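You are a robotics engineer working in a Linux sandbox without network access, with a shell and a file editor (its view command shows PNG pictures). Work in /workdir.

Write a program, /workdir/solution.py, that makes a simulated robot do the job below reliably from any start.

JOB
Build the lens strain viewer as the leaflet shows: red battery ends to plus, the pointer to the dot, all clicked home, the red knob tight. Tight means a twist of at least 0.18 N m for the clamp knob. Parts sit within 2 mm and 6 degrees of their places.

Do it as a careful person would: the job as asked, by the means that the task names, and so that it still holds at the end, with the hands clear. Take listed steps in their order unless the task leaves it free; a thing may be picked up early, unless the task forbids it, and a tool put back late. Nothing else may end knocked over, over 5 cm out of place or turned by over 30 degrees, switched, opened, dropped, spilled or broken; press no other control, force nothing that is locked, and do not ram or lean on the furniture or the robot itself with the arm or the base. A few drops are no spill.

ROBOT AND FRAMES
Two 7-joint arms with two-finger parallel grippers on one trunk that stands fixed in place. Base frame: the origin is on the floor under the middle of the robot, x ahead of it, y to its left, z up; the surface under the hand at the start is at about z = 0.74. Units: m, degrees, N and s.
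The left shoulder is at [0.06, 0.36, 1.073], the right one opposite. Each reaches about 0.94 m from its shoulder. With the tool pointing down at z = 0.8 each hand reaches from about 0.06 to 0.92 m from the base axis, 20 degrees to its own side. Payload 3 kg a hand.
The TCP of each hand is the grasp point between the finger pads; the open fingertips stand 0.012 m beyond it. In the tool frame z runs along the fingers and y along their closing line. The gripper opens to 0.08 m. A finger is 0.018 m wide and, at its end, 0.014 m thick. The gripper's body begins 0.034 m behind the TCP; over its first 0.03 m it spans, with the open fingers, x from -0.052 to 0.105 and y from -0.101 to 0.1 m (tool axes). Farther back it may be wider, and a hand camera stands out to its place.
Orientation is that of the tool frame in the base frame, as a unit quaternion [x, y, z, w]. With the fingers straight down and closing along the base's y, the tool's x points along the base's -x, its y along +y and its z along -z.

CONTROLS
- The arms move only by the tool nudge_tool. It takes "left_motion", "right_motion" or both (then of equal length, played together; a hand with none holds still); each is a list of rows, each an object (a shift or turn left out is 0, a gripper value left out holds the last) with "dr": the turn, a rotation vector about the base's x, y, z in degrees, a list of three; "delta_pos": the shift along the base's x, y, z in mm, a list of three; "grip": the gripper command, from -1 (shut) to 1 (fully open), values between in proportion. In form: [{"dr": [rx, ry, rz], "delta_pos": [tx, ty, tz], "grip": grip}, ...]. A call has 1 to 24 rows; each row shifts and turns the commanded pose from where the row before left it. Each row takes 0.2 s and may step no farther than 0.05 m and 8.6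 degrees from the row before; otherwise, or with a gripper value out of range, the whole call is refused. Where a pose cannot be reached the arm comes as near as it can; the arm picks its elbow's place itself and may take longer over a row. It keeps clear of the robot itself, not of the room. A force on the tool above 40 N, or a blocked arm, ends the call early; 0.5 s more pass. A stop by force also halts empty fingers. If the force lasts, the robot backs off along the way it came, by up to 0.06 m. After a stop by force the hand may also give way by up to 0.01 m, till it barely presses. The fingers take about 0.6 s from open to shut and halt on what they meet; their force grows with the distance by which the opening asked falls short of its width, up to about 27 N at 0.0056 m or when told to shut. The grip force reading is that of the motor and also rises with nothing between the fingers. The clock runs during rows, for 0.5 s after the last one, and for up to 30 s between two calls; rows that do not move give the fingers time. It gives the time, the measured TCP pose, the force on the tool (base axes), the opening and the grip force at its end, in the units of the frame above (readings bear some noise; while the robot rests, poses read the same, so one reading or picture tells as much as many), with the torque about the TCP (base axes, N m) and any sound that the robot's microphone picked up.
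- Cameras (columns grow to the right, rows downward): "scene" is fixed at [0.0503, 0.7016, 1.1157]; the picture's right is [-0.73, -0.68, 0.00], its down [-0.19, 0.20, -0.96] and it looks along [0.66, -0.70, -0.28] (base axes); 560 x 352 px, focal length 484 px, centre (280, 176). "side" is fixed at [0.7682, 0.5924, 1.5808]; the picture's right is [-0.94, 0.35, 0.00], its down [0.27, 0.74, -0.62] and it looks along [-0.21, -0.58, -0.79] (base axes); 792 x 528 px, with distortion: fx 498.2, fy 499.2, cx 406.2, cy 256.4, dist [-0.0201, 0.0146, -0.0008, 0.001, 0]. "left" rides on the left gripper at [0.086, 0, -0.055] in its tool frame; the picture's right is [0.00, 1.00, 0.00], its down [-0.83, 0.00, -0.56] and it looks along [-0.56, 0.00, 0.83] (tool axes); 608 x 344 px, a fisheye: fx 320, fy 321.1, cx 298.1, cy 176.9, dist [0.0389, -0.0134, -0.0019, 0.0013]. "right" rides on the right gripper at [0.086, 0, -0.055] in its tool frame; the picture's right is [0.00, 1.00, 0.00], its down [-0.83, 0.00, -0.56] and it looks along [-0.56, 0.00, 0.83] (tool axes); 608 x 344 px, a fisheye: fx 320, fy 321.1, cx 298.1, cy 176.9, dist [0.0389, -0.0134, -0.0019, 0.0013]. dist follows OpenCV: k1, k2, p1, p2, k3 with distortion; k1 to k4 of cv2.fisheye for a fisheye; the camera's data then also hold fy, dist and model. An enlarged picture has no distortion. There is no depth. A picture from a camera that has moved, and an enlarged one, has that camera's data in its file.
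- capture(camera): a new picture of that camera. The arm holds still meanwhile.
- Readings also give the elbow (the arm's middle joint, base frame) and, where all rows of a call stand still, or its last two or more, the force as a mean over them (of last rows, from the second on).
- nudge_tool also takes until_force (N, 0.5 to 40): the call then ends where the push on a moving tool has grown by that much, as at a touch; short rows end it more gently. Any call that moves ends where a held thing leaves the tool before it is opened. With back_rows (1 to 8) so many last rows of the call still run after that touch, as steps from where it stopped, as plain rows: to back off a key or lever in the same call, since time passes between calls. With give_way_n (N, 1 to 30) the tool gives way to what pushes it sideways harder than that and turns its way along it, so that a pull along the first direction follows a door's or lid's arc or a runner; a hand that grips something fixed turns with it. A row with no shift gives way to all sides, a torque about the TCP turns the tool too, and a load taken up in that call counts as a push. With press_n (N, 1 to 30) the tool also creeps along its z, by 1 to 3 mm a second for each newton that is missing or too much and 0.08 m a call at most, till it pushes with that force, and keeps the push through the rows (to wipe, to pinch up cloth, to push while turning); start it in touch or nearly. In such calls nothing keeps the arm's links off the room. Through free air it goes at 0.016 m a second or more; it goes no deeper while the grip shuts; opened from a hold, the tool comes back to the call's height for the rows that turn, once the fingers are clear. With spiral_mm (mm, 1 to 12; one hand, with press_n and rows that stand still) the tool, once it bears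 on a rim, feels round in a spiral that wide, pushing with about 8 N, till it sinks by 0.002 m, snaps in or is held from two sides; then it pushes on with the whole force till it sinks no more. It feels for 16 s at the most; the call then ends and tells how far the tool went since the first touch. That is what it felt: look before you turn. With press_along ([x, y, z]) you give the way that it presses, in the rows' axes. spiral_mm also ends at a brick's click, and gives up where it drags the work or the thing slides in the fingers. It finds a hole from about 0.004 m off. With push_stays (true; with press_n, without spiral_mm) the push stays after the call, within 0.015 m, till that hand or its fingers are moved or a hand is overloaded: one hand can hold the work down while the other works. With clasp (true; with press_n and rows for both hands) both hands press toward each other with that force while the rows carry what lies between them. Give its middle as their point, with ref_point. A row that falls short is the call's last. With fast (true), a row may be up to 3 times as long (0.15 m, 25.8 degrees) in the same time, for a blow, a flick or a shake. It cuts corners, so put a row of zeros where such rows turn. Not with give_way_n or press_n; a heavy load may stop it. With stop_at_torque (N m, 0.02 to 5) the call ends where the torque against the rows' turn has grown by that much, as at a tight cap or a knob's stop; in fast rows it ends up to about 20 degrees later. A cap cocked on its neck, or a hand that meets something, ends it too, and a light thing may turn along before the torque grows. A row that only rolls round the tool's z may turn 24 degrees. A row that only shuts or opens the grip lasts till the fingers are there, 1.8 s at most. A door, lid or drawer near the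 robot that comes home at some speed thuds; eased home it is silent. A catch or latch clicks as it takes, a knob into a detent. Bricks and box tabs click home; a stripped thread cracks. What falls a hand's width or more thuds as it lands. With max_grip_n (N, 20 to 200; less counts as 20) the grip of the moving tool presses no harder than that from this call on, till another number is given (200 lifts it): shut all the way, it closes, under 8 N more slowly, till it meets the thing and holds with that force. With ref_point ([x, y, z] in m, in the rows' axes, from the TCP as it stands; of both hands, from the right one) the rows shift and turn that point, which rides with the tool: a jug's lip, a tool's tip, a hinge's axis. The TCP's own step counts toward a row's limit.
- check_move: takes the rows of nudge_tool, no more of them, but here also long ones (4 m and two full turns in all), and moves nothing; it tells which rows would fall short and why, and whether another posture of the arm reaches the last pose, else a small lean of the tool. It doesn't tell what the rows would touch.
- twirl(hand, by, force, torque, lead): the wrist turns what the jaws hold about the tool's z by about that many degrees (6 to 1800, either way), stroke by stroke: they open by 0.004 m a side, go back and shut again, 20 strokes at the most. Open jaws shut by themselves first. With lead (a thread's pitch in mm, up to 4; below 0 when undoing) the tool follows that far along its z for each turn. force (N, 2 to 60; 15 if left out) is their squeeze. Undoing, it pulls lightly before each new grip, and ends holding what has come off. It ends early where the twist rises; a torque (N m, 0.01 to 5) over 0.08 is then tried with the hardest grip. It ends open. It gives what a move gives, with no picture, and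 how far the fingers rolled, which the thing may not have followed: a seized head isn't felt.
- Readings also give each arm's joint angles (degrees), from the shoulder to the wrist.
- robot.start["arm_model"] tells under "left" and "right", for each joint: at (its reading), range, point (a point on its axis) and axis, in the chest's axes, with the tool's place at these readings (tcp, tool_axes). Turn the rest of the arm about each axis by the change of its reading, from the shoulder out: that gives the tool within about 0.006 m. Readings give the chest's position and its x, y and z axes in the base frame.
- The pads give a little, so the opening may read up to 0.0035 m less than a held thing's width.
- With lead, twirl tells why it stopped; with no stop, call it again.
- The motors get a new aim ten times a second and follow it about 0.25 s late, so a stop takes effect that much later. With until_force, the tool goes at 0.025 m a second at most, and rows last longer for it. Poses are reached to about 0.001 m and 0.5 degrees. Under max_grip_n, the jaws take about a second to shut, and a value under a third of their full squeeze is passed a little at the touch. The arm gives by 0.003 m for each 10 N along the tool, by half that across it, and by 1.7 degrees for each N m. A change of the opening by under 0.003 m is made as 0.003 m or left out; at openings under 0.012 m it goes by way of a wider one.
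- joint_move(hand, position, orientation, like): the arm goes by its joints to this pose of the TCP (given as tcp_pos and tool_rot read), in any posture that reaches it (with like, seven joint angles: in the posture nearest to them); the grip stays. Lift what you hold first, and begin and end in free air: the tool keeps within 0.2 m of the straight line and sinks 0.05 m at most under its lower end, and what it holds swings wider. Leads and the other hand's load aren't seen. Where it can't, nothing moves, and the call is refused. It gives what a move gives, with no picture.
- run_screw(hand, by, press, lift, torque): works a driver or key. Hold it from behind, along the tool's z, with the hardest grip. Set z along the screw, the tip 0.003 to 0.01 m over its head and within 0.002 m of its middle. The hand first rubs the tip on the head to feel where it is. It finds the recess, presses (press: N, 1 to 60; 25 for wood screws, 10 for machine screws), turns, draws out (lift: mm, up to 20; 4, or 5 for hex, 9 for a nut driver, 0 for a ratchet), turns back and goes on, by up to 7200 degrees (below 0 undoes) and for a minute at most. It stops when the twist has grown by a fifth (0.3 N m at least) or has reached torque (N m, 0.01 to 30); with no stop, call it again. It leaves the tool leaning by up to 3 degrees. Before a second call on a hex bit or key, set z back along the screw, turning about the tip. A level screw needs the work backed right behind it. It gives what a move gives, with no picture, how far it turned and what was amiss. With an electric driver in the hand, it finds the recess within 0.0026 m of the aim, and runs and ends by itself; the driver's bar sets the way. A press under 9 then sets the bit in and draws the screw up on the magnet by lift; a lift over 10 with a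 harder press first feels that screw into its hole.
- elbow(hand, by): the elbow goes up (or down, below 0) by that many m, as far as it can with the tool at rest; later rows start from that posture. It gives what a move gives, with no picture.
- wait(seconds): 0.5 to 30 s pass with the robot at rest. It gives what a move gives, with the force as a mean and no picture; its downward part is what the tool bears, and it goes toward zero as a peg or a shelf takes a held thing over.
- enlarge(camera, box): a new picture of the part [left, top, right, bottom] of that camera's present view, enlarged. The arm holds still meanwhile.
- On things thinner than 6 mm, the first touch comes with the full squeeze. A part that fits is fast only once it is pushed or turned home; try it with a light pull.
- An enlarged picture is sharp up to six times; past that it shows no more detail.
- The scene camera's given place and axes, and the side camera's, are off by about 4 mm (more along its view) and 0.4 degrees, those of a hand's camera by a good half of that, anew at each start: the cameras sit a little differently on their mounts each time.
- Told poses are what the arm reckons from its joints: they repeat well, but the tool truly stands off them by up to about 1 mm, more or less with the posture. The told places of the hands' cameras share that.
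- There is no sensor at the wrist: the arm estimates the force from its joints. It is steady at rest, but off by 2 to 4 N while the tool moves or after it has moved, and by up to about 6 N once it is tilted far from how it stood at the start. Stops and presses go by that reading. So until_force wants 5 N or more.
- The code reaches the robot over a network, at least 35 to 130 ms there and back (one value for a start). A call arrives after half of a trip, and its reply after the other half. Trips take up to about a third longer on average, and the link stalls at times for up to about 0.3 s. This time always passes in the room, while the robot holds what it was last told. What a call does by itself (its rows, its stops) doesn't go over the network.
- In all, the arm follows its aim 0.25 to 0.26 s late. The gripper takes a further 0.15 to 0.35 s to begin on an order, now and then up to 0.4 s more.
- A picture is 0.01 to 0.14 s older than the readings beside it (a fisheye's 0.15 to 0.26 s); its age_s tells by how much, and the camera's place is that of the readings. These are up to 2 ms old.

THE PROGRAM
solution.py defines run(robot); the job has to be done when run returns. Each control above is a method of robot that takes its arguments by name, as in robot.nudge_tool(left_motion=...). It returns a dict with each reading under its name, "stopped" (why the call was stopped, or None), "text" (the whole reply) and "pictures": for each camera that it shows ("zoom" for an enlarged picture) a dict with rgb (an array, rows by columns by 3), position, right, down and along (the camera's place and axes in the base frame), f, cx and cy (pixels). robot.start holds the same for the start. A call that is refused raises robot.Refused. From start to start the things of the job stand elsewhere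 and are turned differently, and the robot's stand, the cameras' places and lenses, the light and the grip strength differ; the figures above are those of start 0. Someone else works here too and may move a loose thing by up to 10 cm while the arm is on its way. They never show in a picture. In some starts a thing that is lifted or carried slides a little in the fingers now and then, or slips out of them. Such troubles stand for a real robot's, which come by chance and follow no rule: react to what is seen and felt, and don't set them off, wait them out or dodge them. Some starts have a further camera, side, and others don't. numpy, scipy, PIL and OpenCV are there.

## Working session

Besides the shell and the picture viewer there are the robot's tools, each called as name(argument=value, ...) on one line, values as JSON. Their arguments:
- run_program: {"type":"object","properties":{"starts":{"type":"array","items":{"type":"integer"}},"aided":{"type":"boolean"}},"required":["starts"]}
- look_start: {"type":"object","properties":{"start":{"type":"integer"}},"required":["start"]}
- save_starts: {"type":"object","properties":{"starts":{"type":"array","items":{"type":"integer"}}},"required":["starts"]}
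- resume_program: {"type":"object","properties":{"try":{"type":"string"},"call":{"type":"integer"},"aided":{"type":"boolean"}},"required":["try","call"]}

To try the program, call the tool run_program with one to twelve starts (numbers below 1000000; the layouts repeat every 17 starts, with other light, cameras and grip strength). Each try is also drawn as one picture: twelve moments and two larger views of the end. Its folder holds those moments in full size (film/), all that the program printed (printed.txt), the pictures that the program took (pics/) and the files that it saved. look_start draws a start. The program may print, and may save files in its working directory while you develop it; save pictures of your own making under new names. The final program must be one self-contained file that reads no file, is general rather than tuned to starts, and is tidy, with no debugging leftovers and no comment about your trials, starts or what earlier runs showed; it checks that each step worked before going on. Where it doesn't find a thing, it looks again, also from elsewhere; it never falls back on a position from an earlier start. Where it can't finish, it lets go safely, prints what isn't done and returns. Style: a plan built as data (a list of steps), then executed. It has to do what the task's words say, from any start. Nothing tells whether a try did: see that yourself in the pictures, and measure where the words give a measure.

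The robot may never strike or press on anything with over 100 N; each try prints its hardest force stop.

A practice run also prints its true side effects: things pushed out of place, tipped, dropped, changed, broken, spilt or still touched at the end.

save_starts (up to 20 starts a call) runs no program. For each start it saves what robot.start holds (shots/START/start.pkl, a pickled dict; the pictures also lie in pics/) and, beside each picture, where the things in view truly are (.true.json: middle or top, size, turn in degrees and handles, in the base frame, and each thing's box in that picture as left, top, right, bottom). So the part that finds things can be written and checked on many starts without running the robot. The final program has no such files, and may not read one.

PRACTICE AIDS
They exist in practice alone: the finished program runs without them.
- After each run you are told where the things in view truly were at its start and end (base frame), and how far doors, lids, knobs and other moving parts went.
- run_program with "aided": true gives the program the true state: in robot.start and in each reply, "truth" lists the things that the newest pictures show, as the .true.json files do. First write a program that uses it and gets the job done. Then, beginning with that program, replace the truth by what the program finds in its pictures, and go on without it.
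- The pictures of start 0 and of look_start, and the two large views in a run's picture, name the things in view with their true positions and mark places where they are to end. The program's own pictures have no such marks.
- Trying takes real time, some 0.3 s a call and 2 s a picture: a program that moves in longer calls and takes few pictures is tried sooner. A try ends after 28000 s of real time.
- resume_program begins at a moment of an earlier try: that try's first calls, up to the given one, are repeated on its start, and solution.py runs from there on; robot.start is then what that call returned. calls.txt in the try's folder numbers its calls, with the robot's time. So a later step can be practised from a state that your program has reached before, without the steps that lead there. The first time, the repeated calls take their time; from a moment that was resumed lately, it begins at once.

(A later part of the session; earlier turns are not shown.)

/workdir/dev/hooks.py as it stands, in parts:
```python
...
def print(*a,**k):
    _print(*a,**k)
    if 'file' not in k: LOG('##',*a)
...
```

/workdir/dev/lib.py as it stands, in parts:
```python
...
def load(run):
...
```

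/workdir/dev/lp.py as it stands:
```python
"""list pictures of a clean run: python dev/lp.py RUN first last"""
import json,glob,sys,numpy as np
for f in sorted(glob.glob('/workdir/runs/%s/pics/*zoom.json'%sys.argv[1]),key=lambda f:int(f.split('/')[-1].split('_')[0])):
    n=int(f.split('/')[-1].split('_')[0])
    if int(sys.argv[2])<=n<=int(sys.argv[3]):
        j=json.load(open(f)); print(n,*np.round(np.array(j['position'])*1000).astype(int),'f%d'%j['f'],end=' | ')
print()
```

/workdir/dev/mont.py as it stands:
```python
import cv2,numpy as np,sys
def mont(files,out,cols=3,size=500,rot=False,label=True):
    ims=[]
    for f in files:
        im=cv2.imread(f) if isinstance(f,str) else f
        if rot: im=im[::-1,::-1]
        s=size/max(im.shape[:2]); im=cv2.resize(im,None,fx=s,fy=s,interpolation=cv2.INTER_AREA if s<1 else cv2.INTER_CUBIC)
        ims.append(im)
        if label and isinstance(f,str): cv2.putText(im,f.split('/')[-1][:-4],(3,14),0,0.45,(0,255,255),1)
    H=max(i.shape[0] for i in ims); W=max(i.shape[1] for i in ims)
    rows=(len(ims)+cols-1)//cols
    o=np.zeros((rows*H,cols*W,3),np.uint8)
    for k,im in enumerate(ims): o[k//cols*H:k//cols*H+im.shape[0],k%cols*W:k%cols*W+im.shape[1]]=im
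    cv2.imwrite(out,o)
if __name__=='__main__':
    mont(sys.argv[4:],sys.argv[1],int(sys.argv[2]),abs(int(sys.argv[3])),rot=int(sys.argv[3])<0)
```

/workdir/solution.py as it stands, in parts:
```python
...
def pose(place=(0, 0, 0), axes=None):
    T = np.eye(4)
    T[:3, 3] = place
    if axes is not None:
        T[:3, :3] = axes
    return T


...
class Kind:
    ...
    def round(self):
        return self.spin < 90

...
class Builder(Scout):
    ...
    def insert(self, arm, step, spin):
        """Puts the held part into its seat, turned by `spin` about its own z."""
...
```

```bash
cd /workdir && cat src/d_vision.py
```

```text
# ---------------------------------------------------------------- pictures

class View:
    """An enlarged picture, which has no distortion, with the pose of its camera."""

    def __init__(self, picture):
        u, _, vt = np.linalg.svd(np.c_[picture["right"], picture["down"], picture["along"]])
        self.T = pose(np.array(picture["position"]) * 1000, u @ vt)
        self.rgb = np.asarray(picture["rgb"])
        self.f, self.centre = picture["f"], np.array([picture["cx"], picture["cy"]]) - 0.5
        self.blurred, self.maps = {}, None
        self.tool, self.hand, self.cast = None, [], None

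    @property
    def eye(self):
        return self.T[:3, 3]

    def project(self, points):
        p = (np.asarray(points, float) - self.eye) @ self.T[:3, :3]
        return self.centre + self.f * p[..., :2] / np.maximum(p[..., 2:], 1.0)

    def rays(self, pixels):
        p = (np.asarray(pixels, float) - self.centre) / self.f
        return unit(np.concatenate([p, np.ones_like(p[..., :1])], -1) @ self.T[:3, :3].T)

    def on_level(self, pixels, z):
        ray = self.rays(pixels)
        return self.eye + ray * (z - self.eye[2]) / np.minimum(ray[..., 2:], -0.05)

    def scale(self, points):
        """Pixels per mm at these points."""
        return self.f / np.maximum((np.asarray(points, float) - self.eye) @ self.T[:3, 2], 1.0)

    def holds(self, pixels, margin=3):
        return ((pixels > margin) & (pixels < np.array(self.rgb.shape[1::-1]) - 1 - margin)).all(-1)

    def sample(self, pixels, blur=1.0):
        """Log colours at a two-dimensional array of pixels."""
        level = max(0, int(round(2 * np.log2(blur / 0.7))))
        if level not in self.blurred:
            smooth = cv2.GaussianBlur(self.rgb.astype(np.float32), (0, 0), 0.7 * 2 ** (level / 2))
            self.blurred[level] = np.log(smooth + 25)
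        pixels = pixels.astype(np.float32)
        return cv2.remap(self.blurred[level], pixels[..., 0], pixels[..., 1], cv2.INTER_LINEAR,
                         borderMode=cv2.BORDER_REPLICATE)

    def colours(self):
        if self.maps is None:
            self.maps = colour_maps(self.rgb, self.cast)
            hidden = cv2.dilate(self.cover(self.hand), np.ones((21, 21), np.uint8))
            self.maps["seen"] = 1 - hidden.astype(np.float32)
        return self.maps

    def cover(self, bodies, colours=None):
        """The pixels on which the bodies, or their pieces of these colours, fall."""
        mask = np.zeros(self.rgb.shape[:2], np.uint8)
        for shape, T in bodies:
            for colour, piece in shape.pieces:
                points = apply(T, piece)
                points = points[(points - self.eye) @ self.T[:3, 2] > 10]
                if len(points) and (colours is None or colour in colours):
                    cv2.fillConvexPoly(mask, cv2.convexHull(self.project(points).round().astype(np.int32)), 1)
        return mask

    def read(self, picture, points):
        """A map's values where a two-dimensional array of points falls; 0 outside the picture."""
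        pixels = self.project(points).astype(np.float32)
        return cv2.remap(picture, pixels[..., 0], pixels[..., 1], cv2.INTER_LINEAR)


def ramp(value, none, full):
    return np.clip((value - none) / (full - none), 0, 1)


def tints(rgb):
    """Red over green, blue over green and brightness, as logarithms."""
    r, g, b = cv2.split(np.log(cv2.GaussianBlur(rgb.astype(np.float32), (0, 0), 1) + 4))
    return r - g, b - g, (r + g + b) / 3


def table_tint(rgb):
    """How a camera renders the green table, from a picture that shows much of it."""
    tint = np.stack(tints(rgb)[:2], -1).reshape(-1, 2)
    tint = tint[(tint[:, 0] < 0.07) & (tint[:, 1] < 0.02) & (tint.sum(1) < -0.08)]
    for reach in (0.15, 0.06, 0.03):
        tint = tint[np.linalg.norm(tint - np.median(tint, 0), axis=1) < reach]
    return np.median(tint, 0)


def colour_maps(rgb, cast):
    """For each colour of the job, how well each pixel agrees with it, from 0 to 1."""
    red, blue, light = tints(rgb)
    red, blue = red - cast[0], blue - cast[1]
    glare = ramp(light, 5.35, 5.45)
    table = ramp(np.hypot(red - 0.01, blue + 0.01), 0.11, 0.06) * (1 - glare)
    wood = ramp(red - blue, 0.26, 0.36) * ramp(np.abs(red + 0.7 * blue - 0.13), 0.2, 0.12) * ramp(blue, -0.65, -0.5)
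    sums = [cv2.GaussianBlur(cv2.resize(m, None, fx=0.125, fy=0.125, interpolation=cv2.INTER_AREA), (0, 0), 9)
            for m in (table * light + wood * (light - 0.25), table + wood)]
    ground = (sums[0] + 0.05 * (sums[0].sum() + 5) / (sums[1].sum() + 1)) / (sums[1] + 0.05)
    light = light - cv2.resize(ground, light.shape[::-1])
    grey = ramp(red, -0.12, -0.04) * ramp(blue, 0.36, 0.26) * ramp(red + blue, 0, 0.08)
    grey = (1 - table) * ramp(red - blue, 0.36, 0.26) * np.maximum(grey, glare)
    black = ramp(light + 0.3 * table, -0.35, -0.65) * ramp(np.hypot(red - 0.2, blue + 0.05), 0.42, 0.32)
    pale = np.maximum(ramp(light - 2.5 * (blue - red + 0.1), -0.15, 0.1), glare)
    return {"table": table * (1 - black), "wood": wood * ramp(light, -0.5, -0.2), "grey": grey,
            "white": grey * pale, "dark": np.maximum(black, grey * (1 - pale)),
            "blue": ramp(blue, 0.25, 0.4) * ramp(blue - red, 0.2, 0.4),
            "red": ramp(red, 0.5, 0.7) * ramp(red + blue, 0.1, 0.35),
            "yellow": ramp(red + blue, -0.12, -0.25) * ramp(red, -0.02, 0.08) * ramp(blue, -0.25, -0.35),
            "green": ramp(red + blue, -0.15, -0.3) * ramp(red, 0.08, -0.02) * ramp(blue - 0.15 * red, -0.1, -0.18),
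            "teal": ramp(red, -0.1, -0.25) * ramp(blue - 0.15 * red, -0.18, -0.1) * ramp(blue + 0.2 * red, 0.3, 0.2)}


def visible_edges(view, shape, T, others=()):
    """The points and directions, in the shape's frame, of the edges that the view should show."""
    points, ways = shape.edges(apply(inverse(T), view.eye))
    world = apply(T, points)
    keep = view.holds(view.project(world))
    keep[keep] = in_sight(world[keep], view.eye, [(shape, T), *others])
    if view.hand:
        keep[keep] = in_sight(world[keep], view.eye, view.hand, 0.5)
    return points[keep], ways[keep]


def match_edges(view, T, points, ways, width):
    """Seeks each edge point within `width` mm across its edge.

    Gives the pixels found, the unit directions across the edges and a weight for each, 0 where none shows.
    """
    if len(points) == 0:
        return np.zeros((0, 2)), np.zeros((0, 2)), np.zeros(0)
    world = apply(T, points)
    pixels, scale = view.project(world), view.scale(world)
    along = unit(view.project(apply(T, points + 0.1 * ways)) - pixels)
    across = along[:, ::-1] * (1, -1)
    pitch = max(0.5, width * np.median(scale) / 10)
    count = int(np.ceil(max(width * np.median(scale), 1.5) / pitch)) + 2
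    offsets = np.arange(-count, count + 1) * pitch
    line = pixels[:, None] + offsets[:, None] * across[:, None]
    spread = np.maximum(0.3 * scale, 1)[:, None, None] * along[:, None]
    colours = sum(view.sample(line + k * spread, 0.7 * pitch) for k in (-1, 0, 1)) / 3
    slope = np.linalg.norm(colours[:, 2:] - colours[:, :-2], axis=2) / (2 * pitch) * max(1.5, pitch)
    before, middle, after = slope[:, :-2], slope[:, 1:-1], slope[:, 2:]
    peaks = np.where((middle >= before) & (middle > after), middle, 0)
    best = (np.sqrt(peaks) * np.exp(-0.5 * (offsets[2:-2] / offsets[-3]) ** 2)).argmax(1)
    a, b, c, strength = (m[np.arange(len(best)), best] for m in (before, middle, after, peaks))
    offset = offsets[2:-2][best] + pitch * np.clip(0.5 * (a - c) / np.minimum(a - 2 * b + c, -1e-6), -0.5, 0.5)
    return pixels + offset[:, None] * across, across, np.clip((strength - 0.02) / 0.06, 0, 1)


Match = namedtuple("Match", "T share surplus")  # the share of the expected edges found; their length less the missing


def fit(shape, start, views, widths=(3, 1.5, 0.8, 0.4), leeway=(20, 20, 20, 30, 30, 30), axes=None, others=(),
        riding=None):
    """Moves a shape from `start` onto its edges in the views.

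    `leeway` tells how far the pose may be off, along and about `axes` (else the base's). With `riding`,
    one pose for each view, the shape's pose is meant relative to these.
    """
    axes = np.eye(3) if axes is None else axes[:3, :3]
    riding = riding or [np.eye(4)] * len(views)
    stiffness = 1 / np.array(leeway, float) ** 2
    state, share = np.zeros(6), 0.0

    def placed(v):
        return pose(start[:3, 3] + axes @ v[:3], twist(np.r_[0, 0, 0, axes @ v[3:]])[:3, :3] @ start[:3, :3])

    grain = np.median([1 / view.scale(apply(base @ start, shape.middle)) for view, base in zip(views, riding)])
    for width in np.maximum(widths, 2.5 * grain):
        T = placed(state)
        edges = [visible_edges(view, shape, base @ T, others) for view, base in zip(views, riding)]
        if sum(len(points) for points, _ in edges) < 12:
            return Match(T, 0.0, 0.0)
        for _ in range(2):
            T = placed(state)
            found = [match_edges(view, base @ T, *e, width) for view, base, e in zip(views, riding, edges)]
            weight = np.concatenate([f[2] for f in found])

            def misses(v):
                parts = []
                for view, base, (points, _), (pixels, across, _) in zip(views, riding, edges, found):
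                    world = apply(base @ placed(v), points)
                    parts.append(((view.project(world) - pixels) * across).sum(1) / view.scale(world))
                return np.concatenate(parts)

            miss = misses(state)
            slopes = np.stack([(misses(state + 0.01 * e) - miss) / 0.01 for e in np.eye(6)], 1)
            step = np.zeros(6)
            for spread in (0.6, 0.4, 0.25, 0.25):
                w = weight / (1 + ((miss + slopes @ step) / (spread * width)) ** 2) ** 2 / max(width, 0.7) ** 2
                step = -np.linalg.solve(slopes.T @ (slopes * w[:, None]) + np.diag(stiffness),
                                        slopes.T @ (w * miss) + stiffness * state)
            state = state + step
            share = np.mean(np.minimum(2 * weight, 1) * (np.abs(miss + slopes @ step) < max(0.45, 0.35 * width)))
    return Match(placed(state), share, (2 * share - 1) * len(miss) * shape.step)


def fit_about(shape, start, views, reach, enough, *settings, **more):
    """Fits a shape whose parallel edges invite a false match: from starts all round, till the share is enough."""
    matches = []
    for x, y in sorted(product((0, -reach, reach), repeat=2), key=np.linalg.norm):
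        matches.append(fit(shape, shift(x, y) @ start, views, *settings, **more))
        if matches[-1].share > enough:
            break
    return max(matches, key=lambda match: match.share)
```

```bash
cd /workdir && P=runs/062_start260/pics; python dev/lp.py 062_start260 720 800; python dev/mont.py pics/a.png 4 380 $P/{645,655,689,698,708,717,723,733,736,740,741,750,753,754,768}_zoom.png
```

```text
723 546 -207 920 f1072 | 733 548 -5 1024 f557 | 736 548 -5 976 f832 | 740 533 -20 930 f822 | 741 533 -20 930 f379 | 750 533 -21 928 f381 | 753 532 -22 929 f824 | 754 532 -22 929 f384 | 768 535 -20 943 f825 | 
```

View /workdir/pics/a.png

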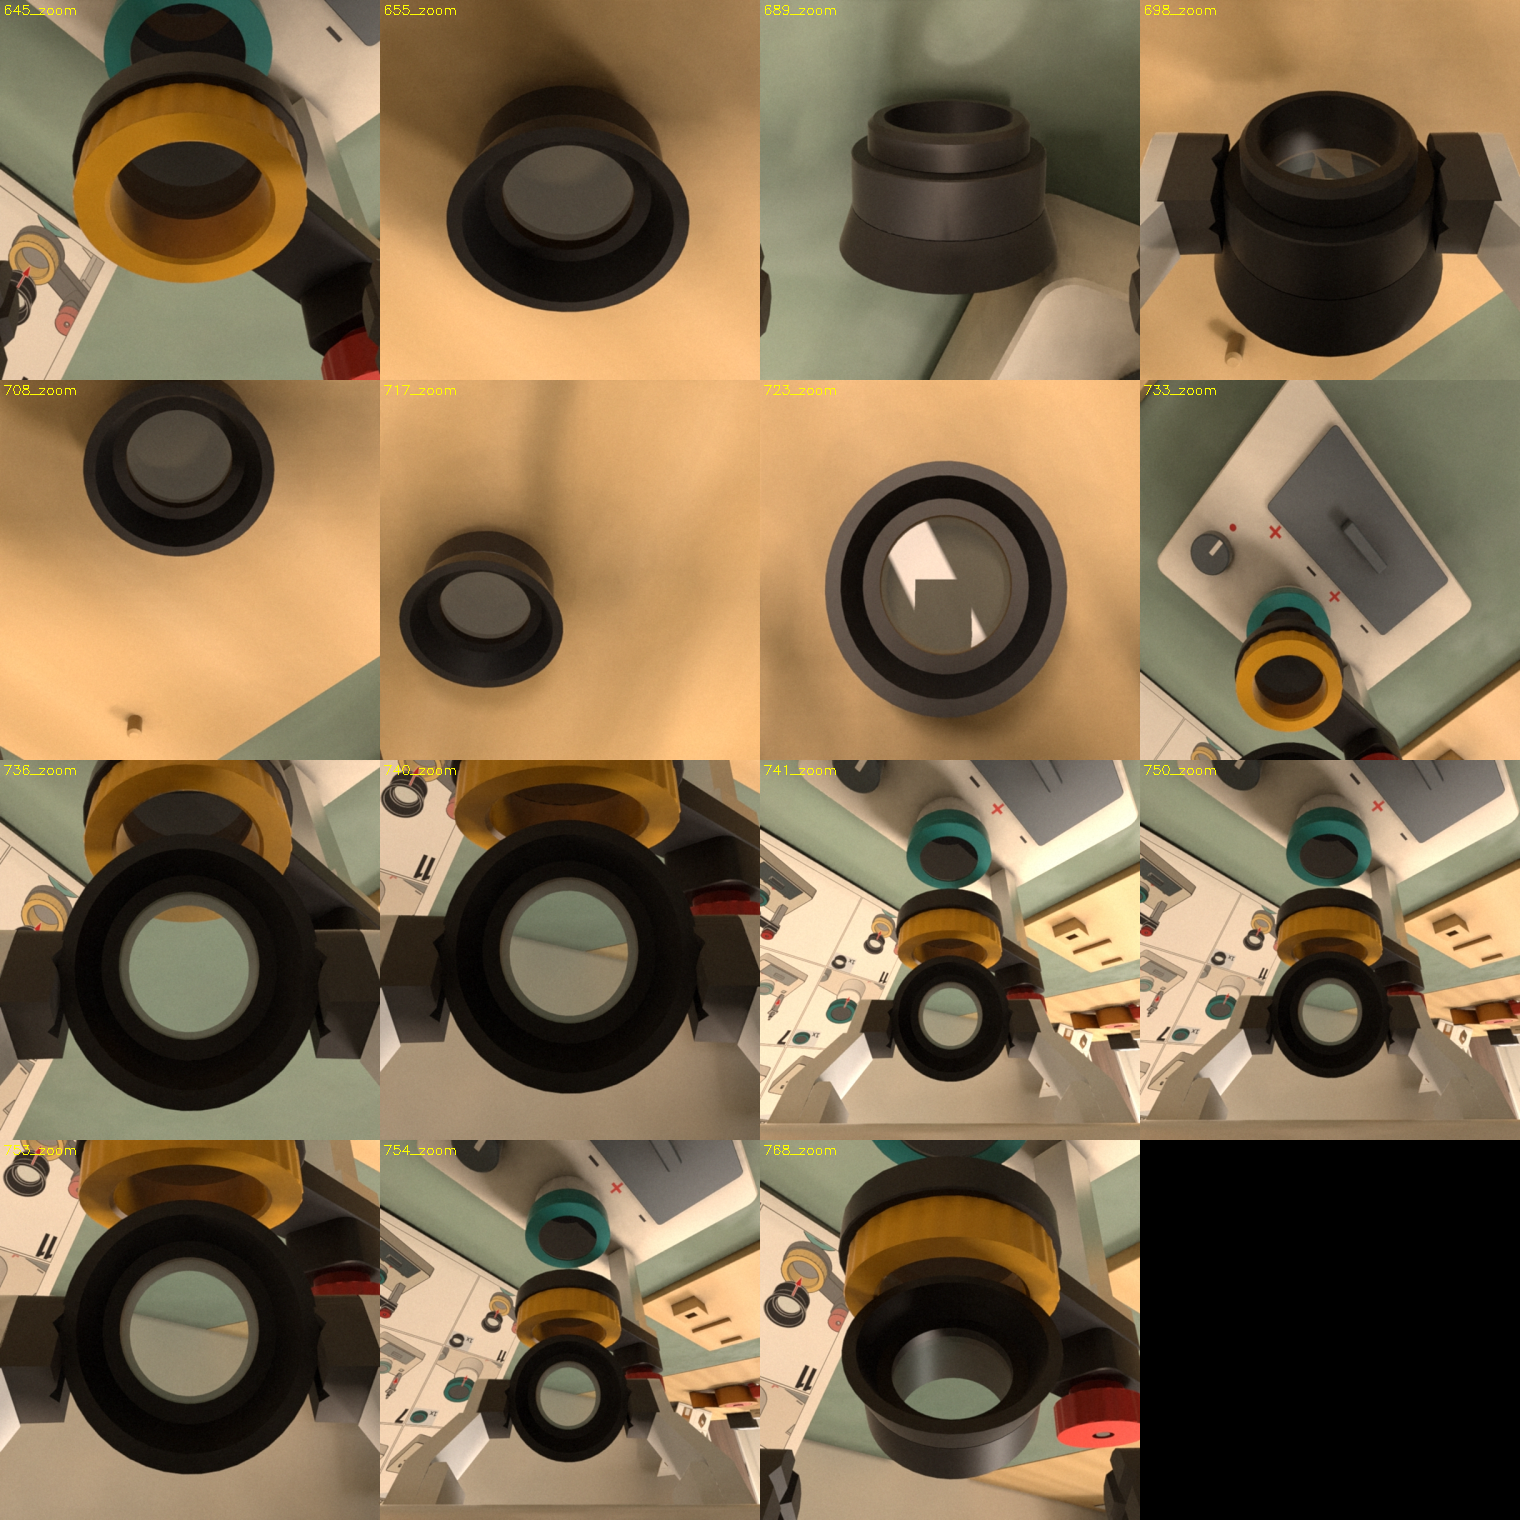

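```bash
cd /workdir && ls dev | tr '\n' ' '; echo; python - <<'E'
import json,numpy as np,sys
sys.path.insert(0,'.')
import solution as S
for n in (655,689,698,708,711,714,717,723,733,736,740,753,768):
    j=json.load(open(f'runs/062_start260/pics/{n}_zoom.json'))
    T=S.pose(np.array(j['position'])*1000,np.c_[j['right'],j['down'],j['along']])
    print(n,j.keys() if n==655 else '',np.round(T[:3,3]),np.round(T[:3,2],2))
E
```

```text
arm0.py ba.py base.py bat.py col.py d1.py dims.py dm1.py dm2.py dm3.py dm4.py drop.py drop2.py ft.py h.pkl he.py hfit.py hfit2.py hooks.py kt.py lib.py lp.py mk.sh mont.py mv.py old pfit.py pfit2.py pin1.py pin2.py pin3.py pin4.py pin5.py pin6.py pin7.py pin8.py pin9.py pins.pkl r.py rig.py sm.py sub.py t.py t1.py t2.py t3.py tc.py ti.py tools.py ts.py tune.py tv.py 
655 dict_keys(['position', 'right', 'down', 'along', 'f', 'cx', 'cy', 'age_s']) [ 473. -282.  877.] [ 0.4   0.39 -0.83]
689  [696. -98. 883.] [-0.13  0.29 -0.95]
698  [ 532. -220.  889.] [ 0.13  0.12 -0.98]
708  [ 492. -248.  927.] [ 0.43  0.36 -0.83]
711  [ 667. -217.  927.] [-0.53  0.19 -0.83]
714  [ 594. -316.  897.] [-0.13  0.74 -0.67]
717  [552. -81. 927.] [ 0.1  -0.55 -0.83]
723  [ 546. -207.  920.] [ 0.17  0.32 -0.93]
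733  [ 548.   -5. 1024.] [ 0.4   0.4  -0.83]
736  [548.  -5. 976.] [ 0.4   0.4  -0.83]
740  [533. -20. 930.] [ 0.6   0.62 -0.51]
753  [532. -22. 929.] [ 0.6   0.62 -0.5 ]
768  [535. -20. 943.] [ 0.59  0.62 -0.51]
```

```bash
cd /workdir && sed -n 1,129p src/f_find.py
```

```text
# ---------------------------------------------------------------- finding things in pictures

def grid(xs, ys, zs):
    return np.stack(np.meshgrid(xs, ys, zs, indexing="ij"), -1).reshape(-1, 3)


def outline(half_x, half_y, z, count=6):
    """Points on a level rectangle."""
    points = grid(np.linspace(-half_x, half_x, count), np.linspace(-half_y, half_y, count), [z])
    return points[(np.abs(points[:, :2]) > (half_x - 1, half_y - 1)).any(1)]


def sweep(views, probes, around, spans, turned):
    """Gives level poses near `around`, with their scores, at which the probes agree with the views, the best first.

    A probe is a colour, a sign and the points where that colour is to show, or not to show.
    """
    def agreement(places, yaw):
        total = 0
        for colour, sign, points in probes:
            points = places[:, None] + apply(turn(Z, yaw), points)
            hits = sum(view.read((2 * view.colours()[colour] - 1) * view.colours()["seen"], points) for view in views)
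            seen = sum(view.read(view.colours()["seen"], points) for view in views)
            total = total + sign * (hits / (seen + 0.2)).mean(1)
        return total / len(probes)

    def peaks(place, yaw, spans, turned, step, turn_step):
        places = place + grid(*(np.arange(-span, span + 1, step) for span in spans), [0])
        yaws = yaw + np.arange(-turned, turned + 0.1, turn_step)
        scores = np.array([agreement(places, each) for each in yaws])
        while scores.max() > -1:
            k, j = np.unravel_index(scores.argmax(), scores.shape)
            yield places[j], yaws[k], scores[k, j]
            scores[np.outer(np.abs(wrap(yaws - yaws[k])) < 13, np.linalg.norm(places - places[j], axis=1) < 45)] = -1

    for place, yaw, _ in peaks(around[:3, 3], heading(around[:3, 0]), spans, turned, 10, 6):
        place, yaw, score = next(peaks(place, yaw, (9, 9), 6, 2, 1.5))
        yield shift(*place) @ turn(Z, yaw), score


def likeness(view, kind, bodies, site=None):
    """A map that is 1 on the part's colours, -1 on the ground, and 0 where known bodies leave the matter open."""
    maps = view.colours()
    own = np.max([maps[colour] for colour in kind.colours], 0)
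    ground = np.max([maps[colour] for colour in {"table", "wood", "white"} - kind.colours], 0)
    blind = view.cover(bodies, kind.colours | {"any"})
    if site is not None:
        around = site + np.r_[outline(kind.shape.reach / 2, kind.shape.reach / 2, 0, 3), np.zeros((1, 3))]
        standing = [body for body in bodies if body[0] not in (LEFT_BOARD, RIGHT_BOARD)]
        blind |= view.cover([body for body in standing if not in_sight(around, view.eye, [body], -2).all()])
    seen = maps["seen"] * (1 - cv2.dilate(blind, np.ones((5, 5), np.uint8)))
    return (own - ground) * seen, seen


def sites(views, kind, bodies, area, height, count=4):
    """The places at a height over a polygon of the table where most of the part's colour lies."""
    low, step = area.min(0) - 20, 3
    xs, ys = (np.arange(a, b, step) for a, b in zip(low, area.max(0) + 20))
    ground = grid(xs, ys, [TABLE_HEIGHT + height]).reshape(len(xs), len(ys), 3)
    own, seen = 0, 0
    for view in views:
        like, open_to_view = likeness(view, kind, bodies)
        own, seen = own + view.read(np.maximum(like, 0), ground), seen + view.read(open_to_view, ground)
    inside = cv2.fillConvexPoly(np.zeros(own.shape, np.uint8), ((area - low) / step)[:, ::-1].astype(np.int32), 1)
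    own = (own / (seen + 0.5)) ** 2 * cv2.dilate(inside, np.ones((7, 7), np.uint8))
    spread = kind.shape.reach / 2 / step
    density = cv2.GaussianBlur(own, (0, 0), spread) - 0.7 * cv2.GaussianBlur(own, (0, 0), 2 * spread)
    peaks = (density == cv2.dilate(density, np.ones((7, 7), np.uint8))) & (density > 0.01)
    return ground[peaks][np.argsort(-density[peaks])[:count]]


class Window:
    """A view's likeness map round a site, redrawn on a plane that faces the camera, to try outlines on."""

    def __init__(self, view, kind, bodies, site, leeway):
        self.kind, self.eye, self.plane = kind, view.eye, frame(site, site - view.eye)
        self.pitch = kind.shape.reach / 22
        self.half, self.slack = 30, int(np.ceil(1.5 * leeway / self.pitch))
        ticks = np.arange(-self.half - self.slack, self.half + self.slack + 1) * self.pitch
        points = apply(self.plane, grid(ticks, ticks, [0])).reshape(len(ticks), len(ticks), 3).swapaxes(0, 1)
        like, seen = likeness(view, kind, bodies, site)
        blur = max(0.4 * self.pitch * view.scale(site), 0.5)
        self.like = view.read(cv2.GaussianBlur(like, (0, 0), blur), points)
        self.weight = view.read(seen, points)[self.slack:-self.slack, self.slack:-self.slack].mean()

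    def draw(self, canvas, points, value):
        p, eye = apply(inverse(self.plane), points), apply(inverse(self.plane), self.eye)
        pixels = p[:, :2] * eye[2] / (eye[2] - p[:, 2:]) / self.pitch + self.half
        cv2.fillConvexPoly(canvas, cv2.convexHull((pixels * 8).astype(np.int32)), value, cv2.LINE_8, 3)

    def scores(self, T, shifts):
        """How well the part's outline at the pose fits, for each shift of that pose."""
        body = np.zeros((2 * self.half + 1,) * 2, np.float32)
        for colour, piece in self.kind.shape.pieces:
            if colour:
                self.draw(body, apply(T, piece), 1)
        body = cv2.blur(body, (2, 2), anchor=(0, 0)) * cv2.blur(body, (2, 2))
        template = 2 * body - cv2.dilate(body, np.ones((7, 7), np.uint8))
        for x, z, radius in self.kind.hollows:
            middle = apply(T, (x, 0, z))
            if ((self.eye - middle) @ T[:3, 2] > 0) == (z > 0):
                self.draw(template, apply(T, mark(disc(radius), x, 0, z)), 0)
        match = cv2.matchTemplate(self.like, template, cv2.TM_CCORR) / np.abs(template).sum()
        at = (shifts @ self.plane[:3, :2] / self.pitch + self.slack).astype(np.float32)
        return cv2.remap(match, at[None, :, 0], at[None, :, 1], cv2.INTER_LINEAR)[0]


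def outlines_at(site, views, kind, bodies, leeway=14):
    """The poses near a site at which the part's outline fits the views, best first, with their scores."""
    windows = [Window(view, kind, bodies, site, leeway) for view in views if view.holds(view.project(site))]
    windows = sorted((w for w in windows if w.weight > 0.3), key=lambda w: -w.weight)[:4]
    if not windows:
        return []
    weight = max(sum(w.weight for w in windows), 1.2)

    def best(axes, shifts):
        T = shift(*site) @ axes @ shift(*-kind.shape.middle)
        lowest = min(apply(T, piece)[:, 2].min() for _, piece in kind.shape.pieces) + shifts[:, 2]
        scores = sum(w.scores(T, shifts) for w in windows) / weight - 0.03 * np.maximum(TABLE_HEIGHT - 1 - lowest, 0)
        return scores.max(), axes, shifts[scores.argmax()]

    ticks = np.arange(-leeway, leeway + 1, 2.0)
    everywhere = grid(ticks, ticks, ticks)
    found = sorted((best(axes, everywhere) for axes in kind.poses), key=lambda f: -f[0])
    chosen = []
    for score, axes, by in found:
        alike = [angle(axes[:3, 2], other[:3, 2]) if kind.round else apart(axes, other)[1] for _, other, _ in chosen]
```

```bash
cd /workdir && cat src/i_grip.py
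```

```text
# ---------------------------------------------------------------- choosing a grip

# The tool in the part's frame, the opening on the part and on the way to it, and where the part is to go.
Hold = namedtuple("Hold", "grip width opening goal price")
LEANS = {lean: turn(Y, 180 + lean) for lean in range(-180, 180, 6)}


def way_in(tool):
    """The direction, as near to straight down as can be, in which the open fingers pass a part."""
    return unit(-Z + tool[:3, 1] * tool[2, 1])


def awkward(arm, tool):
    """A small price for turning the hand away from the middle of its range."""
    return abs(wrap(heading(tool[:3, 1]) - 90 + 45 * arm.out)) / 30


def true_grips(kind, T):
    """Gives (price, grasp, lean, grip) for the grips across a part's axis at which the fingers point down."""
    level = turn(Z, heading(T[2, :2]) if kind.round and np.hypot(*T[2, :2]) > 0.06 else 0)
    for spin, (lean, leaning) in product(np.arange(0, 360, kind.spin), LEANS.items()):
        axes = level @ turn(Z, spin) @ leaning
        tool = T @ axes
        if tool[2, 2] < -0.55 and abs(tool[2, 1]) < 0.45:
            price = 0.2 * angle(tool[:3, 2], -Z) + 40 * abs(tool[2, 1])
            for grasp, (back, more) in product(kind.grasps, ((0, 0), (1.5, 7), (3, 18))):
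                grip = pose(apply(level, grasp.point) - (grasp.depth + back) * axes[:3, 2], axes[:3, :3])
                yield price + grasp.price + more, grasp, lean, grip


def rough_grips(shape, T, pitches):
    """Gives (price, width, grip) for grips from any side, where the fingers meet a part on nearly opposite points."""
    points, length = apply(T, shape.points), np.ptp(shape.points[:, 0])
    places = apply(T, shape.middle + np.outer((0, -0.36, 0.36) if length > 80 else [0], length * X))
    for place, yaw, pitch, aside, depth in product(places, range(0, 360, 8), pitches, (0, 3, -3, 6, -6), (5, 8)):
        tool = upright(place, yaw, pitch) @ shift(aside, 0, -depth)
        between = apply(inverse(tool), points)
        between = between[(np.abs(between[:, 0]) < 9) & (np.abs(between[:, 2] - 3) < 9)]
        if len(between) > 20 and np.ptp(between[:, 1]) < 72:
            low, high = between[:, 1].min(), between[:, 1].max()
            left, right = (between[np.abs(between[:, 1] - end) < 0.7] for end in (low, high))
            price = angle(right.mean(0) - left.mean(0), Y) + 40 / min(len(left), len(right))
            yield price + 0.3 * abs(pitch) + 3 * abs(aside) + 2 * (depth - 5), high - low, \
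                inverse(T) @ tool @ shift(y=(low + high) / 2)


def opening_for(room, arm, name, grip, width, margin):
    """The widest handy opening with which the hand can come to a grip, and a price for the lack of space; or None."""
    shape, T = room.things[name]
    tool = T @ grip
    if room.hand_space(tool, width, name) < margin or shape.distance(apply(grip, PALM.points)).min() < 2:
        return None
    way = [shift(*-back * way_in(tool)) @ tool for back in (0, 3, 14, 26, 40)]
    for play, price in ((9, 0), (6, 5), (4, 12), (2.5, 25)):
        opening = min(80, width + 2 * play)
        if all(room.hand_space(each, opening, name) > margin
               and shape.distance(apply(inverse(T) @ each, finger_points(opening))).min() > 1 for each in way):
            reached = all(room.posture(arm, each) is not None for each in (way[0], way[-1])) \
                and room.open_above(way[-1], opening, name)
            return (opening, price + 6 * max(0, 3.5 - room.hand_space(way[1], opening, name))) if reached else None
    return None


def choose_hold(errand, margin):
    """The cheapest hold with which an errand can be done, or None. Tool poses that were tried before cost more."""
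    room, arm, name = errand.room, errand.arm, errand.name

    def extra(grip):
        tool = room.place(name) @ grip
        return awkward(arm, tool) + 30 * sum(d < 12 and a < 14 for d, a in (apart(tool, other) for other in room.tried))

    options = [(price + extra(grip), width, grip) for price, width, grip in errand.grips() if price < np.inf]
    best = Hold(None, None, None, None, np.inf)
    for price, width, grip in sorted(options, key=lambda option: option[0]):
        if price >= best.price:
            break
        way = opening_for(room, arm, name, grip, width, margin)
        if way:
            opening, tight = way
            more, goal = errand.goal(grip, width, margin, best.price - price - tight)
            if goal is not None:
                best = Hold(grip, width, opening, goal, price + tight + more)
    return best if best.price < np.inf else None


class Errand:
    """What an arm is to do with a part. It puts a price on each grasp, and on each pose at which the part may end."""
    margin = 1.0

    def __init__(self, room, arm, name):
        self.room, self.arm, self.name, self.kind = room, arm, name, kind_of(name)
        self.known = {}

    def grips(self):
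        """Gives (price, width, grip) for each grip that may serve."""
        for price, grasp, lean, grip in true_grips(self.kind, self.room.place(self.name)):
            yield price + self.price(grasp, lean), grasp.width, grip

    def fits(self, tool, width, margin):
        """Whether the arm can come down to this pose and let go there."""
        key = (tool.round(1) + 0.0).tobytes(), margin
            self.known[key] = self.room.hand_space(tool, width + 5, self.name) > min(margin, self.margin) \
                and all(self.room.posture(self.arm, shift(z=up) @ tool) is not None for up in (0, 70)) \
                and self.room.open_above(tool, width + 5, self.name)

    def goal(self, grip, width, margin, budget=np.inf):
        """The price and the pose of the cheapest end that the hand can reach with this grip."""
        for price, T in sorted(self.goals(grip), key=lambda goal: goal[0]) if budget > 0 else ():
            if price < budget and self.fits(T @ grip, width, margin) and self.leads_on(T):
                return price, T
        return np.inf, None

    def leads_on(self, T):
        return True


class Building(Errand):
    """The errand of taking a part to its seat, with the tool leaning by so much at most."""
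    margin = 0.3

    def __init__(self, room, arm, name, seat, lean):
        super().__init__(room, arm, name)
        self.seat, self.lean = seat, lean

    def price(self, grasp, lean):
        tilt = angle(self.seat[:3, 2], Z)
        lean = min(abs(wrap(lean - tilt)), abs(wrap(lean + tilt)))
        return 0.8 * lean if grasp.price < 20 and lean < self.lean + 1 else np.inf

    def goals(self, grip):
        seat = self.seat if self.kind.period else self.seat @ turn(Z, -heading(grip[:3, 1]))
        for a in np.arange(0, 360, self.kind.period or 15):
            tool = seat @ turn(Z, a) @ grip
            if abs(tool[2, 1]) < 0.02 and tool[2, 2] < -0.5:
                yield awkward(self.arm, tool), seat @ turn(Z, a)


class Moving(Errand):
    """The errand of setting a part down on a free spot near a point, so that it can be taken better from there."""

    def __init__(self, room, arm, name, near):
        super().__init__(room, arm, name)
        self.spots = free_spots(room, arm, name, near)

    def pitches(self, lean):
        """Gives (price, pitch) for the tool at which the part comes down on, or nearly on, a side that it rests on."""
        return [(70 * rank + 2 * abs(off), pitch)
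                for rank, tilt in enumerate(self.kind.rests) for off in range(-18, 19, 6)
                for pitch in {wrap(lean + tilt + off), wrap(lean - tilt + off)} if -55 < pitch < 43]

    def price(self, grasp, lean):
        return min(self.pitches(lean), default=[np.inf])[0]

    def leads_on(self, T):
        """Whether the hand could go on from this pose: stand the part up, or take a long one either way round."""
        middle, lying = apply(T, self.kind.shape.middle), T[2, 2] < 0.5
        if lying and not self.kind.rests[0]:
            tools = [upright(middle + 6 * Z, heading(T[:3, 2]), 48)]
        elif lying or not self.kind.round:
            tools = [upright(middle + 12 * Z, heading(T[:3, 2 if lying else 0]) + a) for a in (0, 180)]
        else:
            tools = []
        return all(self.room.hand_space(tool, 60, self.name) > 1 and self.room.open_above(tool, 60, self.name)
                   and all(self.room.posture(self.arm, shift(z=up) @ tool) is not None for up in (0, 40))
                   for tool in tools)

    def attitudes(self, grip):
        """Gives (further price, attitude) for the tool as it sets the part down, at whatever heading."""
        lean = round(heading((-grip[2, 2], grip[2, 0])))
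        return [(price - self.price(None, lean), turn(Y, 180 + pitch)) for price, pitch in self.pitches(lean)]

    def goals(self, grip):
        for (price, attitude), yaw in product(self.attitudes(grip), range(0, 360, 45)):
            T = turn(Z, yaw) @ attitude @ inverse(grip)
            low = np.r_[apply(T, self.kind.shape.middle)[:2], apply(T, self.kind.shape.points)[:, 2].min()]
            for rank, spot in enumerate(self.spots):
                goal = shift(*spot - low) @ T
                again = sum(close_to(goal, before, 40, 25) for before in self.room.lain)
                yield price + 3 * rank + 20 * again + awkward(self.arm, T @ grip), goal


class Freeing(Moving):
    """The errand of taking a hemmed-in part with whatever grip there is space for, and setting it down as it lay."""

    def __init__(self, room, arm, name, near):
        super().__init__(room, arm, name, near)
        fresh = [spot for spot in self.spots if all(np.linalg.norm(spot - tool[:3, 3]) > 50 for tool in room.tried)]
        self.spots = fresh or self.spots

    def grips(self):
        return rough_grips(self.kind.shape, self.room.place(self.name), (0, 20, -20, 40))

    def attitudes(self, grip):
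        tool = self.room.place(self.name) @ grip if self.name in self.room.things else self.arm.tool
        return [(0, turn(Y, 180 + heading((-tool[2, 2], tool[2, 0]))))]

    def leads_on(self, T):
        return True


class Tipping(Moving):
    """The errand of turning a flat part that fell on its back or side so far over that it settles the right way up."""
    ATTITUDES = np.array([turn(Y, 180 + pitch) @ turn(X, roll) for pitch in range(-72, 73, 6) for roll in (0, -30, 30)])
    UPS = ATTITUDES[:, 2, :3].T
    HAND_LOWS = (np.r_[PALM.points, finger_points(45)] @ UPS).min(0)

    def prices(self, grip):
        """Prices each attitude by the part's tilt: endless where it might fall back or the hand would touch first."""
        lows = (apply(inverse(grip), self.kind.shape.points) @ self.UPS).min(0)
        tilts = np.degrees(np.arccos(np.clip(grip[2, :3] @ self.UPS, -1, 1)))
        return np.where((lows < self.HAND_LOWS - 6) & (tilts < 78), np.maximum(0.2 * tilts, 2 * tilts - 112), np.inf)

    def grips(self):
        for price, width, grip in rough_grips(self.kind.shape, self.room.place(self.name), (0, -20, 25, 38, 48)):
            yield price + self.prices(grip).min(), width, grip

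    def attitudes(self, grip):
        prices = self.prices(grip)
        return [(prices[k] - prices.min(), self.ATTITUDES[k]) for k in np.argsort(prices)[:3]]

    def leads_on(self, T):
        return True


def free_spots(room, arm, name, near):
    """Flat spots for a part near a point, with space round them, and away from tall things that cramp the hand."""
    shape = kind_of(name).shape
    spots = grid(*(np.arange(a, b, 20.0) for a, b in zip(room.area.min(0), room.area.max(0))), [TABLE_HEIGHT])
    reach = np.linalg.norm(spots[:, :2] - arm.chain.points[0, :2], axis=1)
    spots = spots[(reach > 400) & (reach < 680)]
    space = np.array([cv2.pointPolygonTest(room.area, (float(x), float(y)), True) - 20 for x, y, _ in spots])
    for board, place in (body for body in room.bodies() if body[0] in (LEFT_BOARD, RIGHT_BOARD)):
        inside = 125 - np.abs(apply(inverse(place), spots)[:, :2]).max(1)
        spots[inside > 0, 2] = place[2, 3]
        space = np.minimum(space, np.abs(inside) + 15)
    points = np.concatenate([apply(place, other.points) for other, place in room.bodies(name)])
    low, tall = (KDTree(np.r_[points[points[:, 2] > TABLE_HEIGHT + height, :2], [(0, 0)]]).query(spots[:, :2])[0]
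                 for height in (13, 55))
    space = np.minimum(space, low) - shape.reach
    headroom = np.min([tall + 50, spots[:, 1] - room.area[:, 1].min(), room.area[:, 1].max() - spots[:, 1]], 0)
    worth = np.minimum(space, 50) + 0.4 * np.minimum(headroom, 190) - 0.06 * np.linalg.norm(spots - near, axis=1)
    chosen = []
    for k in np.argsort(-worth):
        if space[k] > 10 and len(chosen) < 5 and all(np.linalg.norm(spots[k] - c) > 70 for c in chosen):
            chosen.append(spots[k])
    return chosen
```

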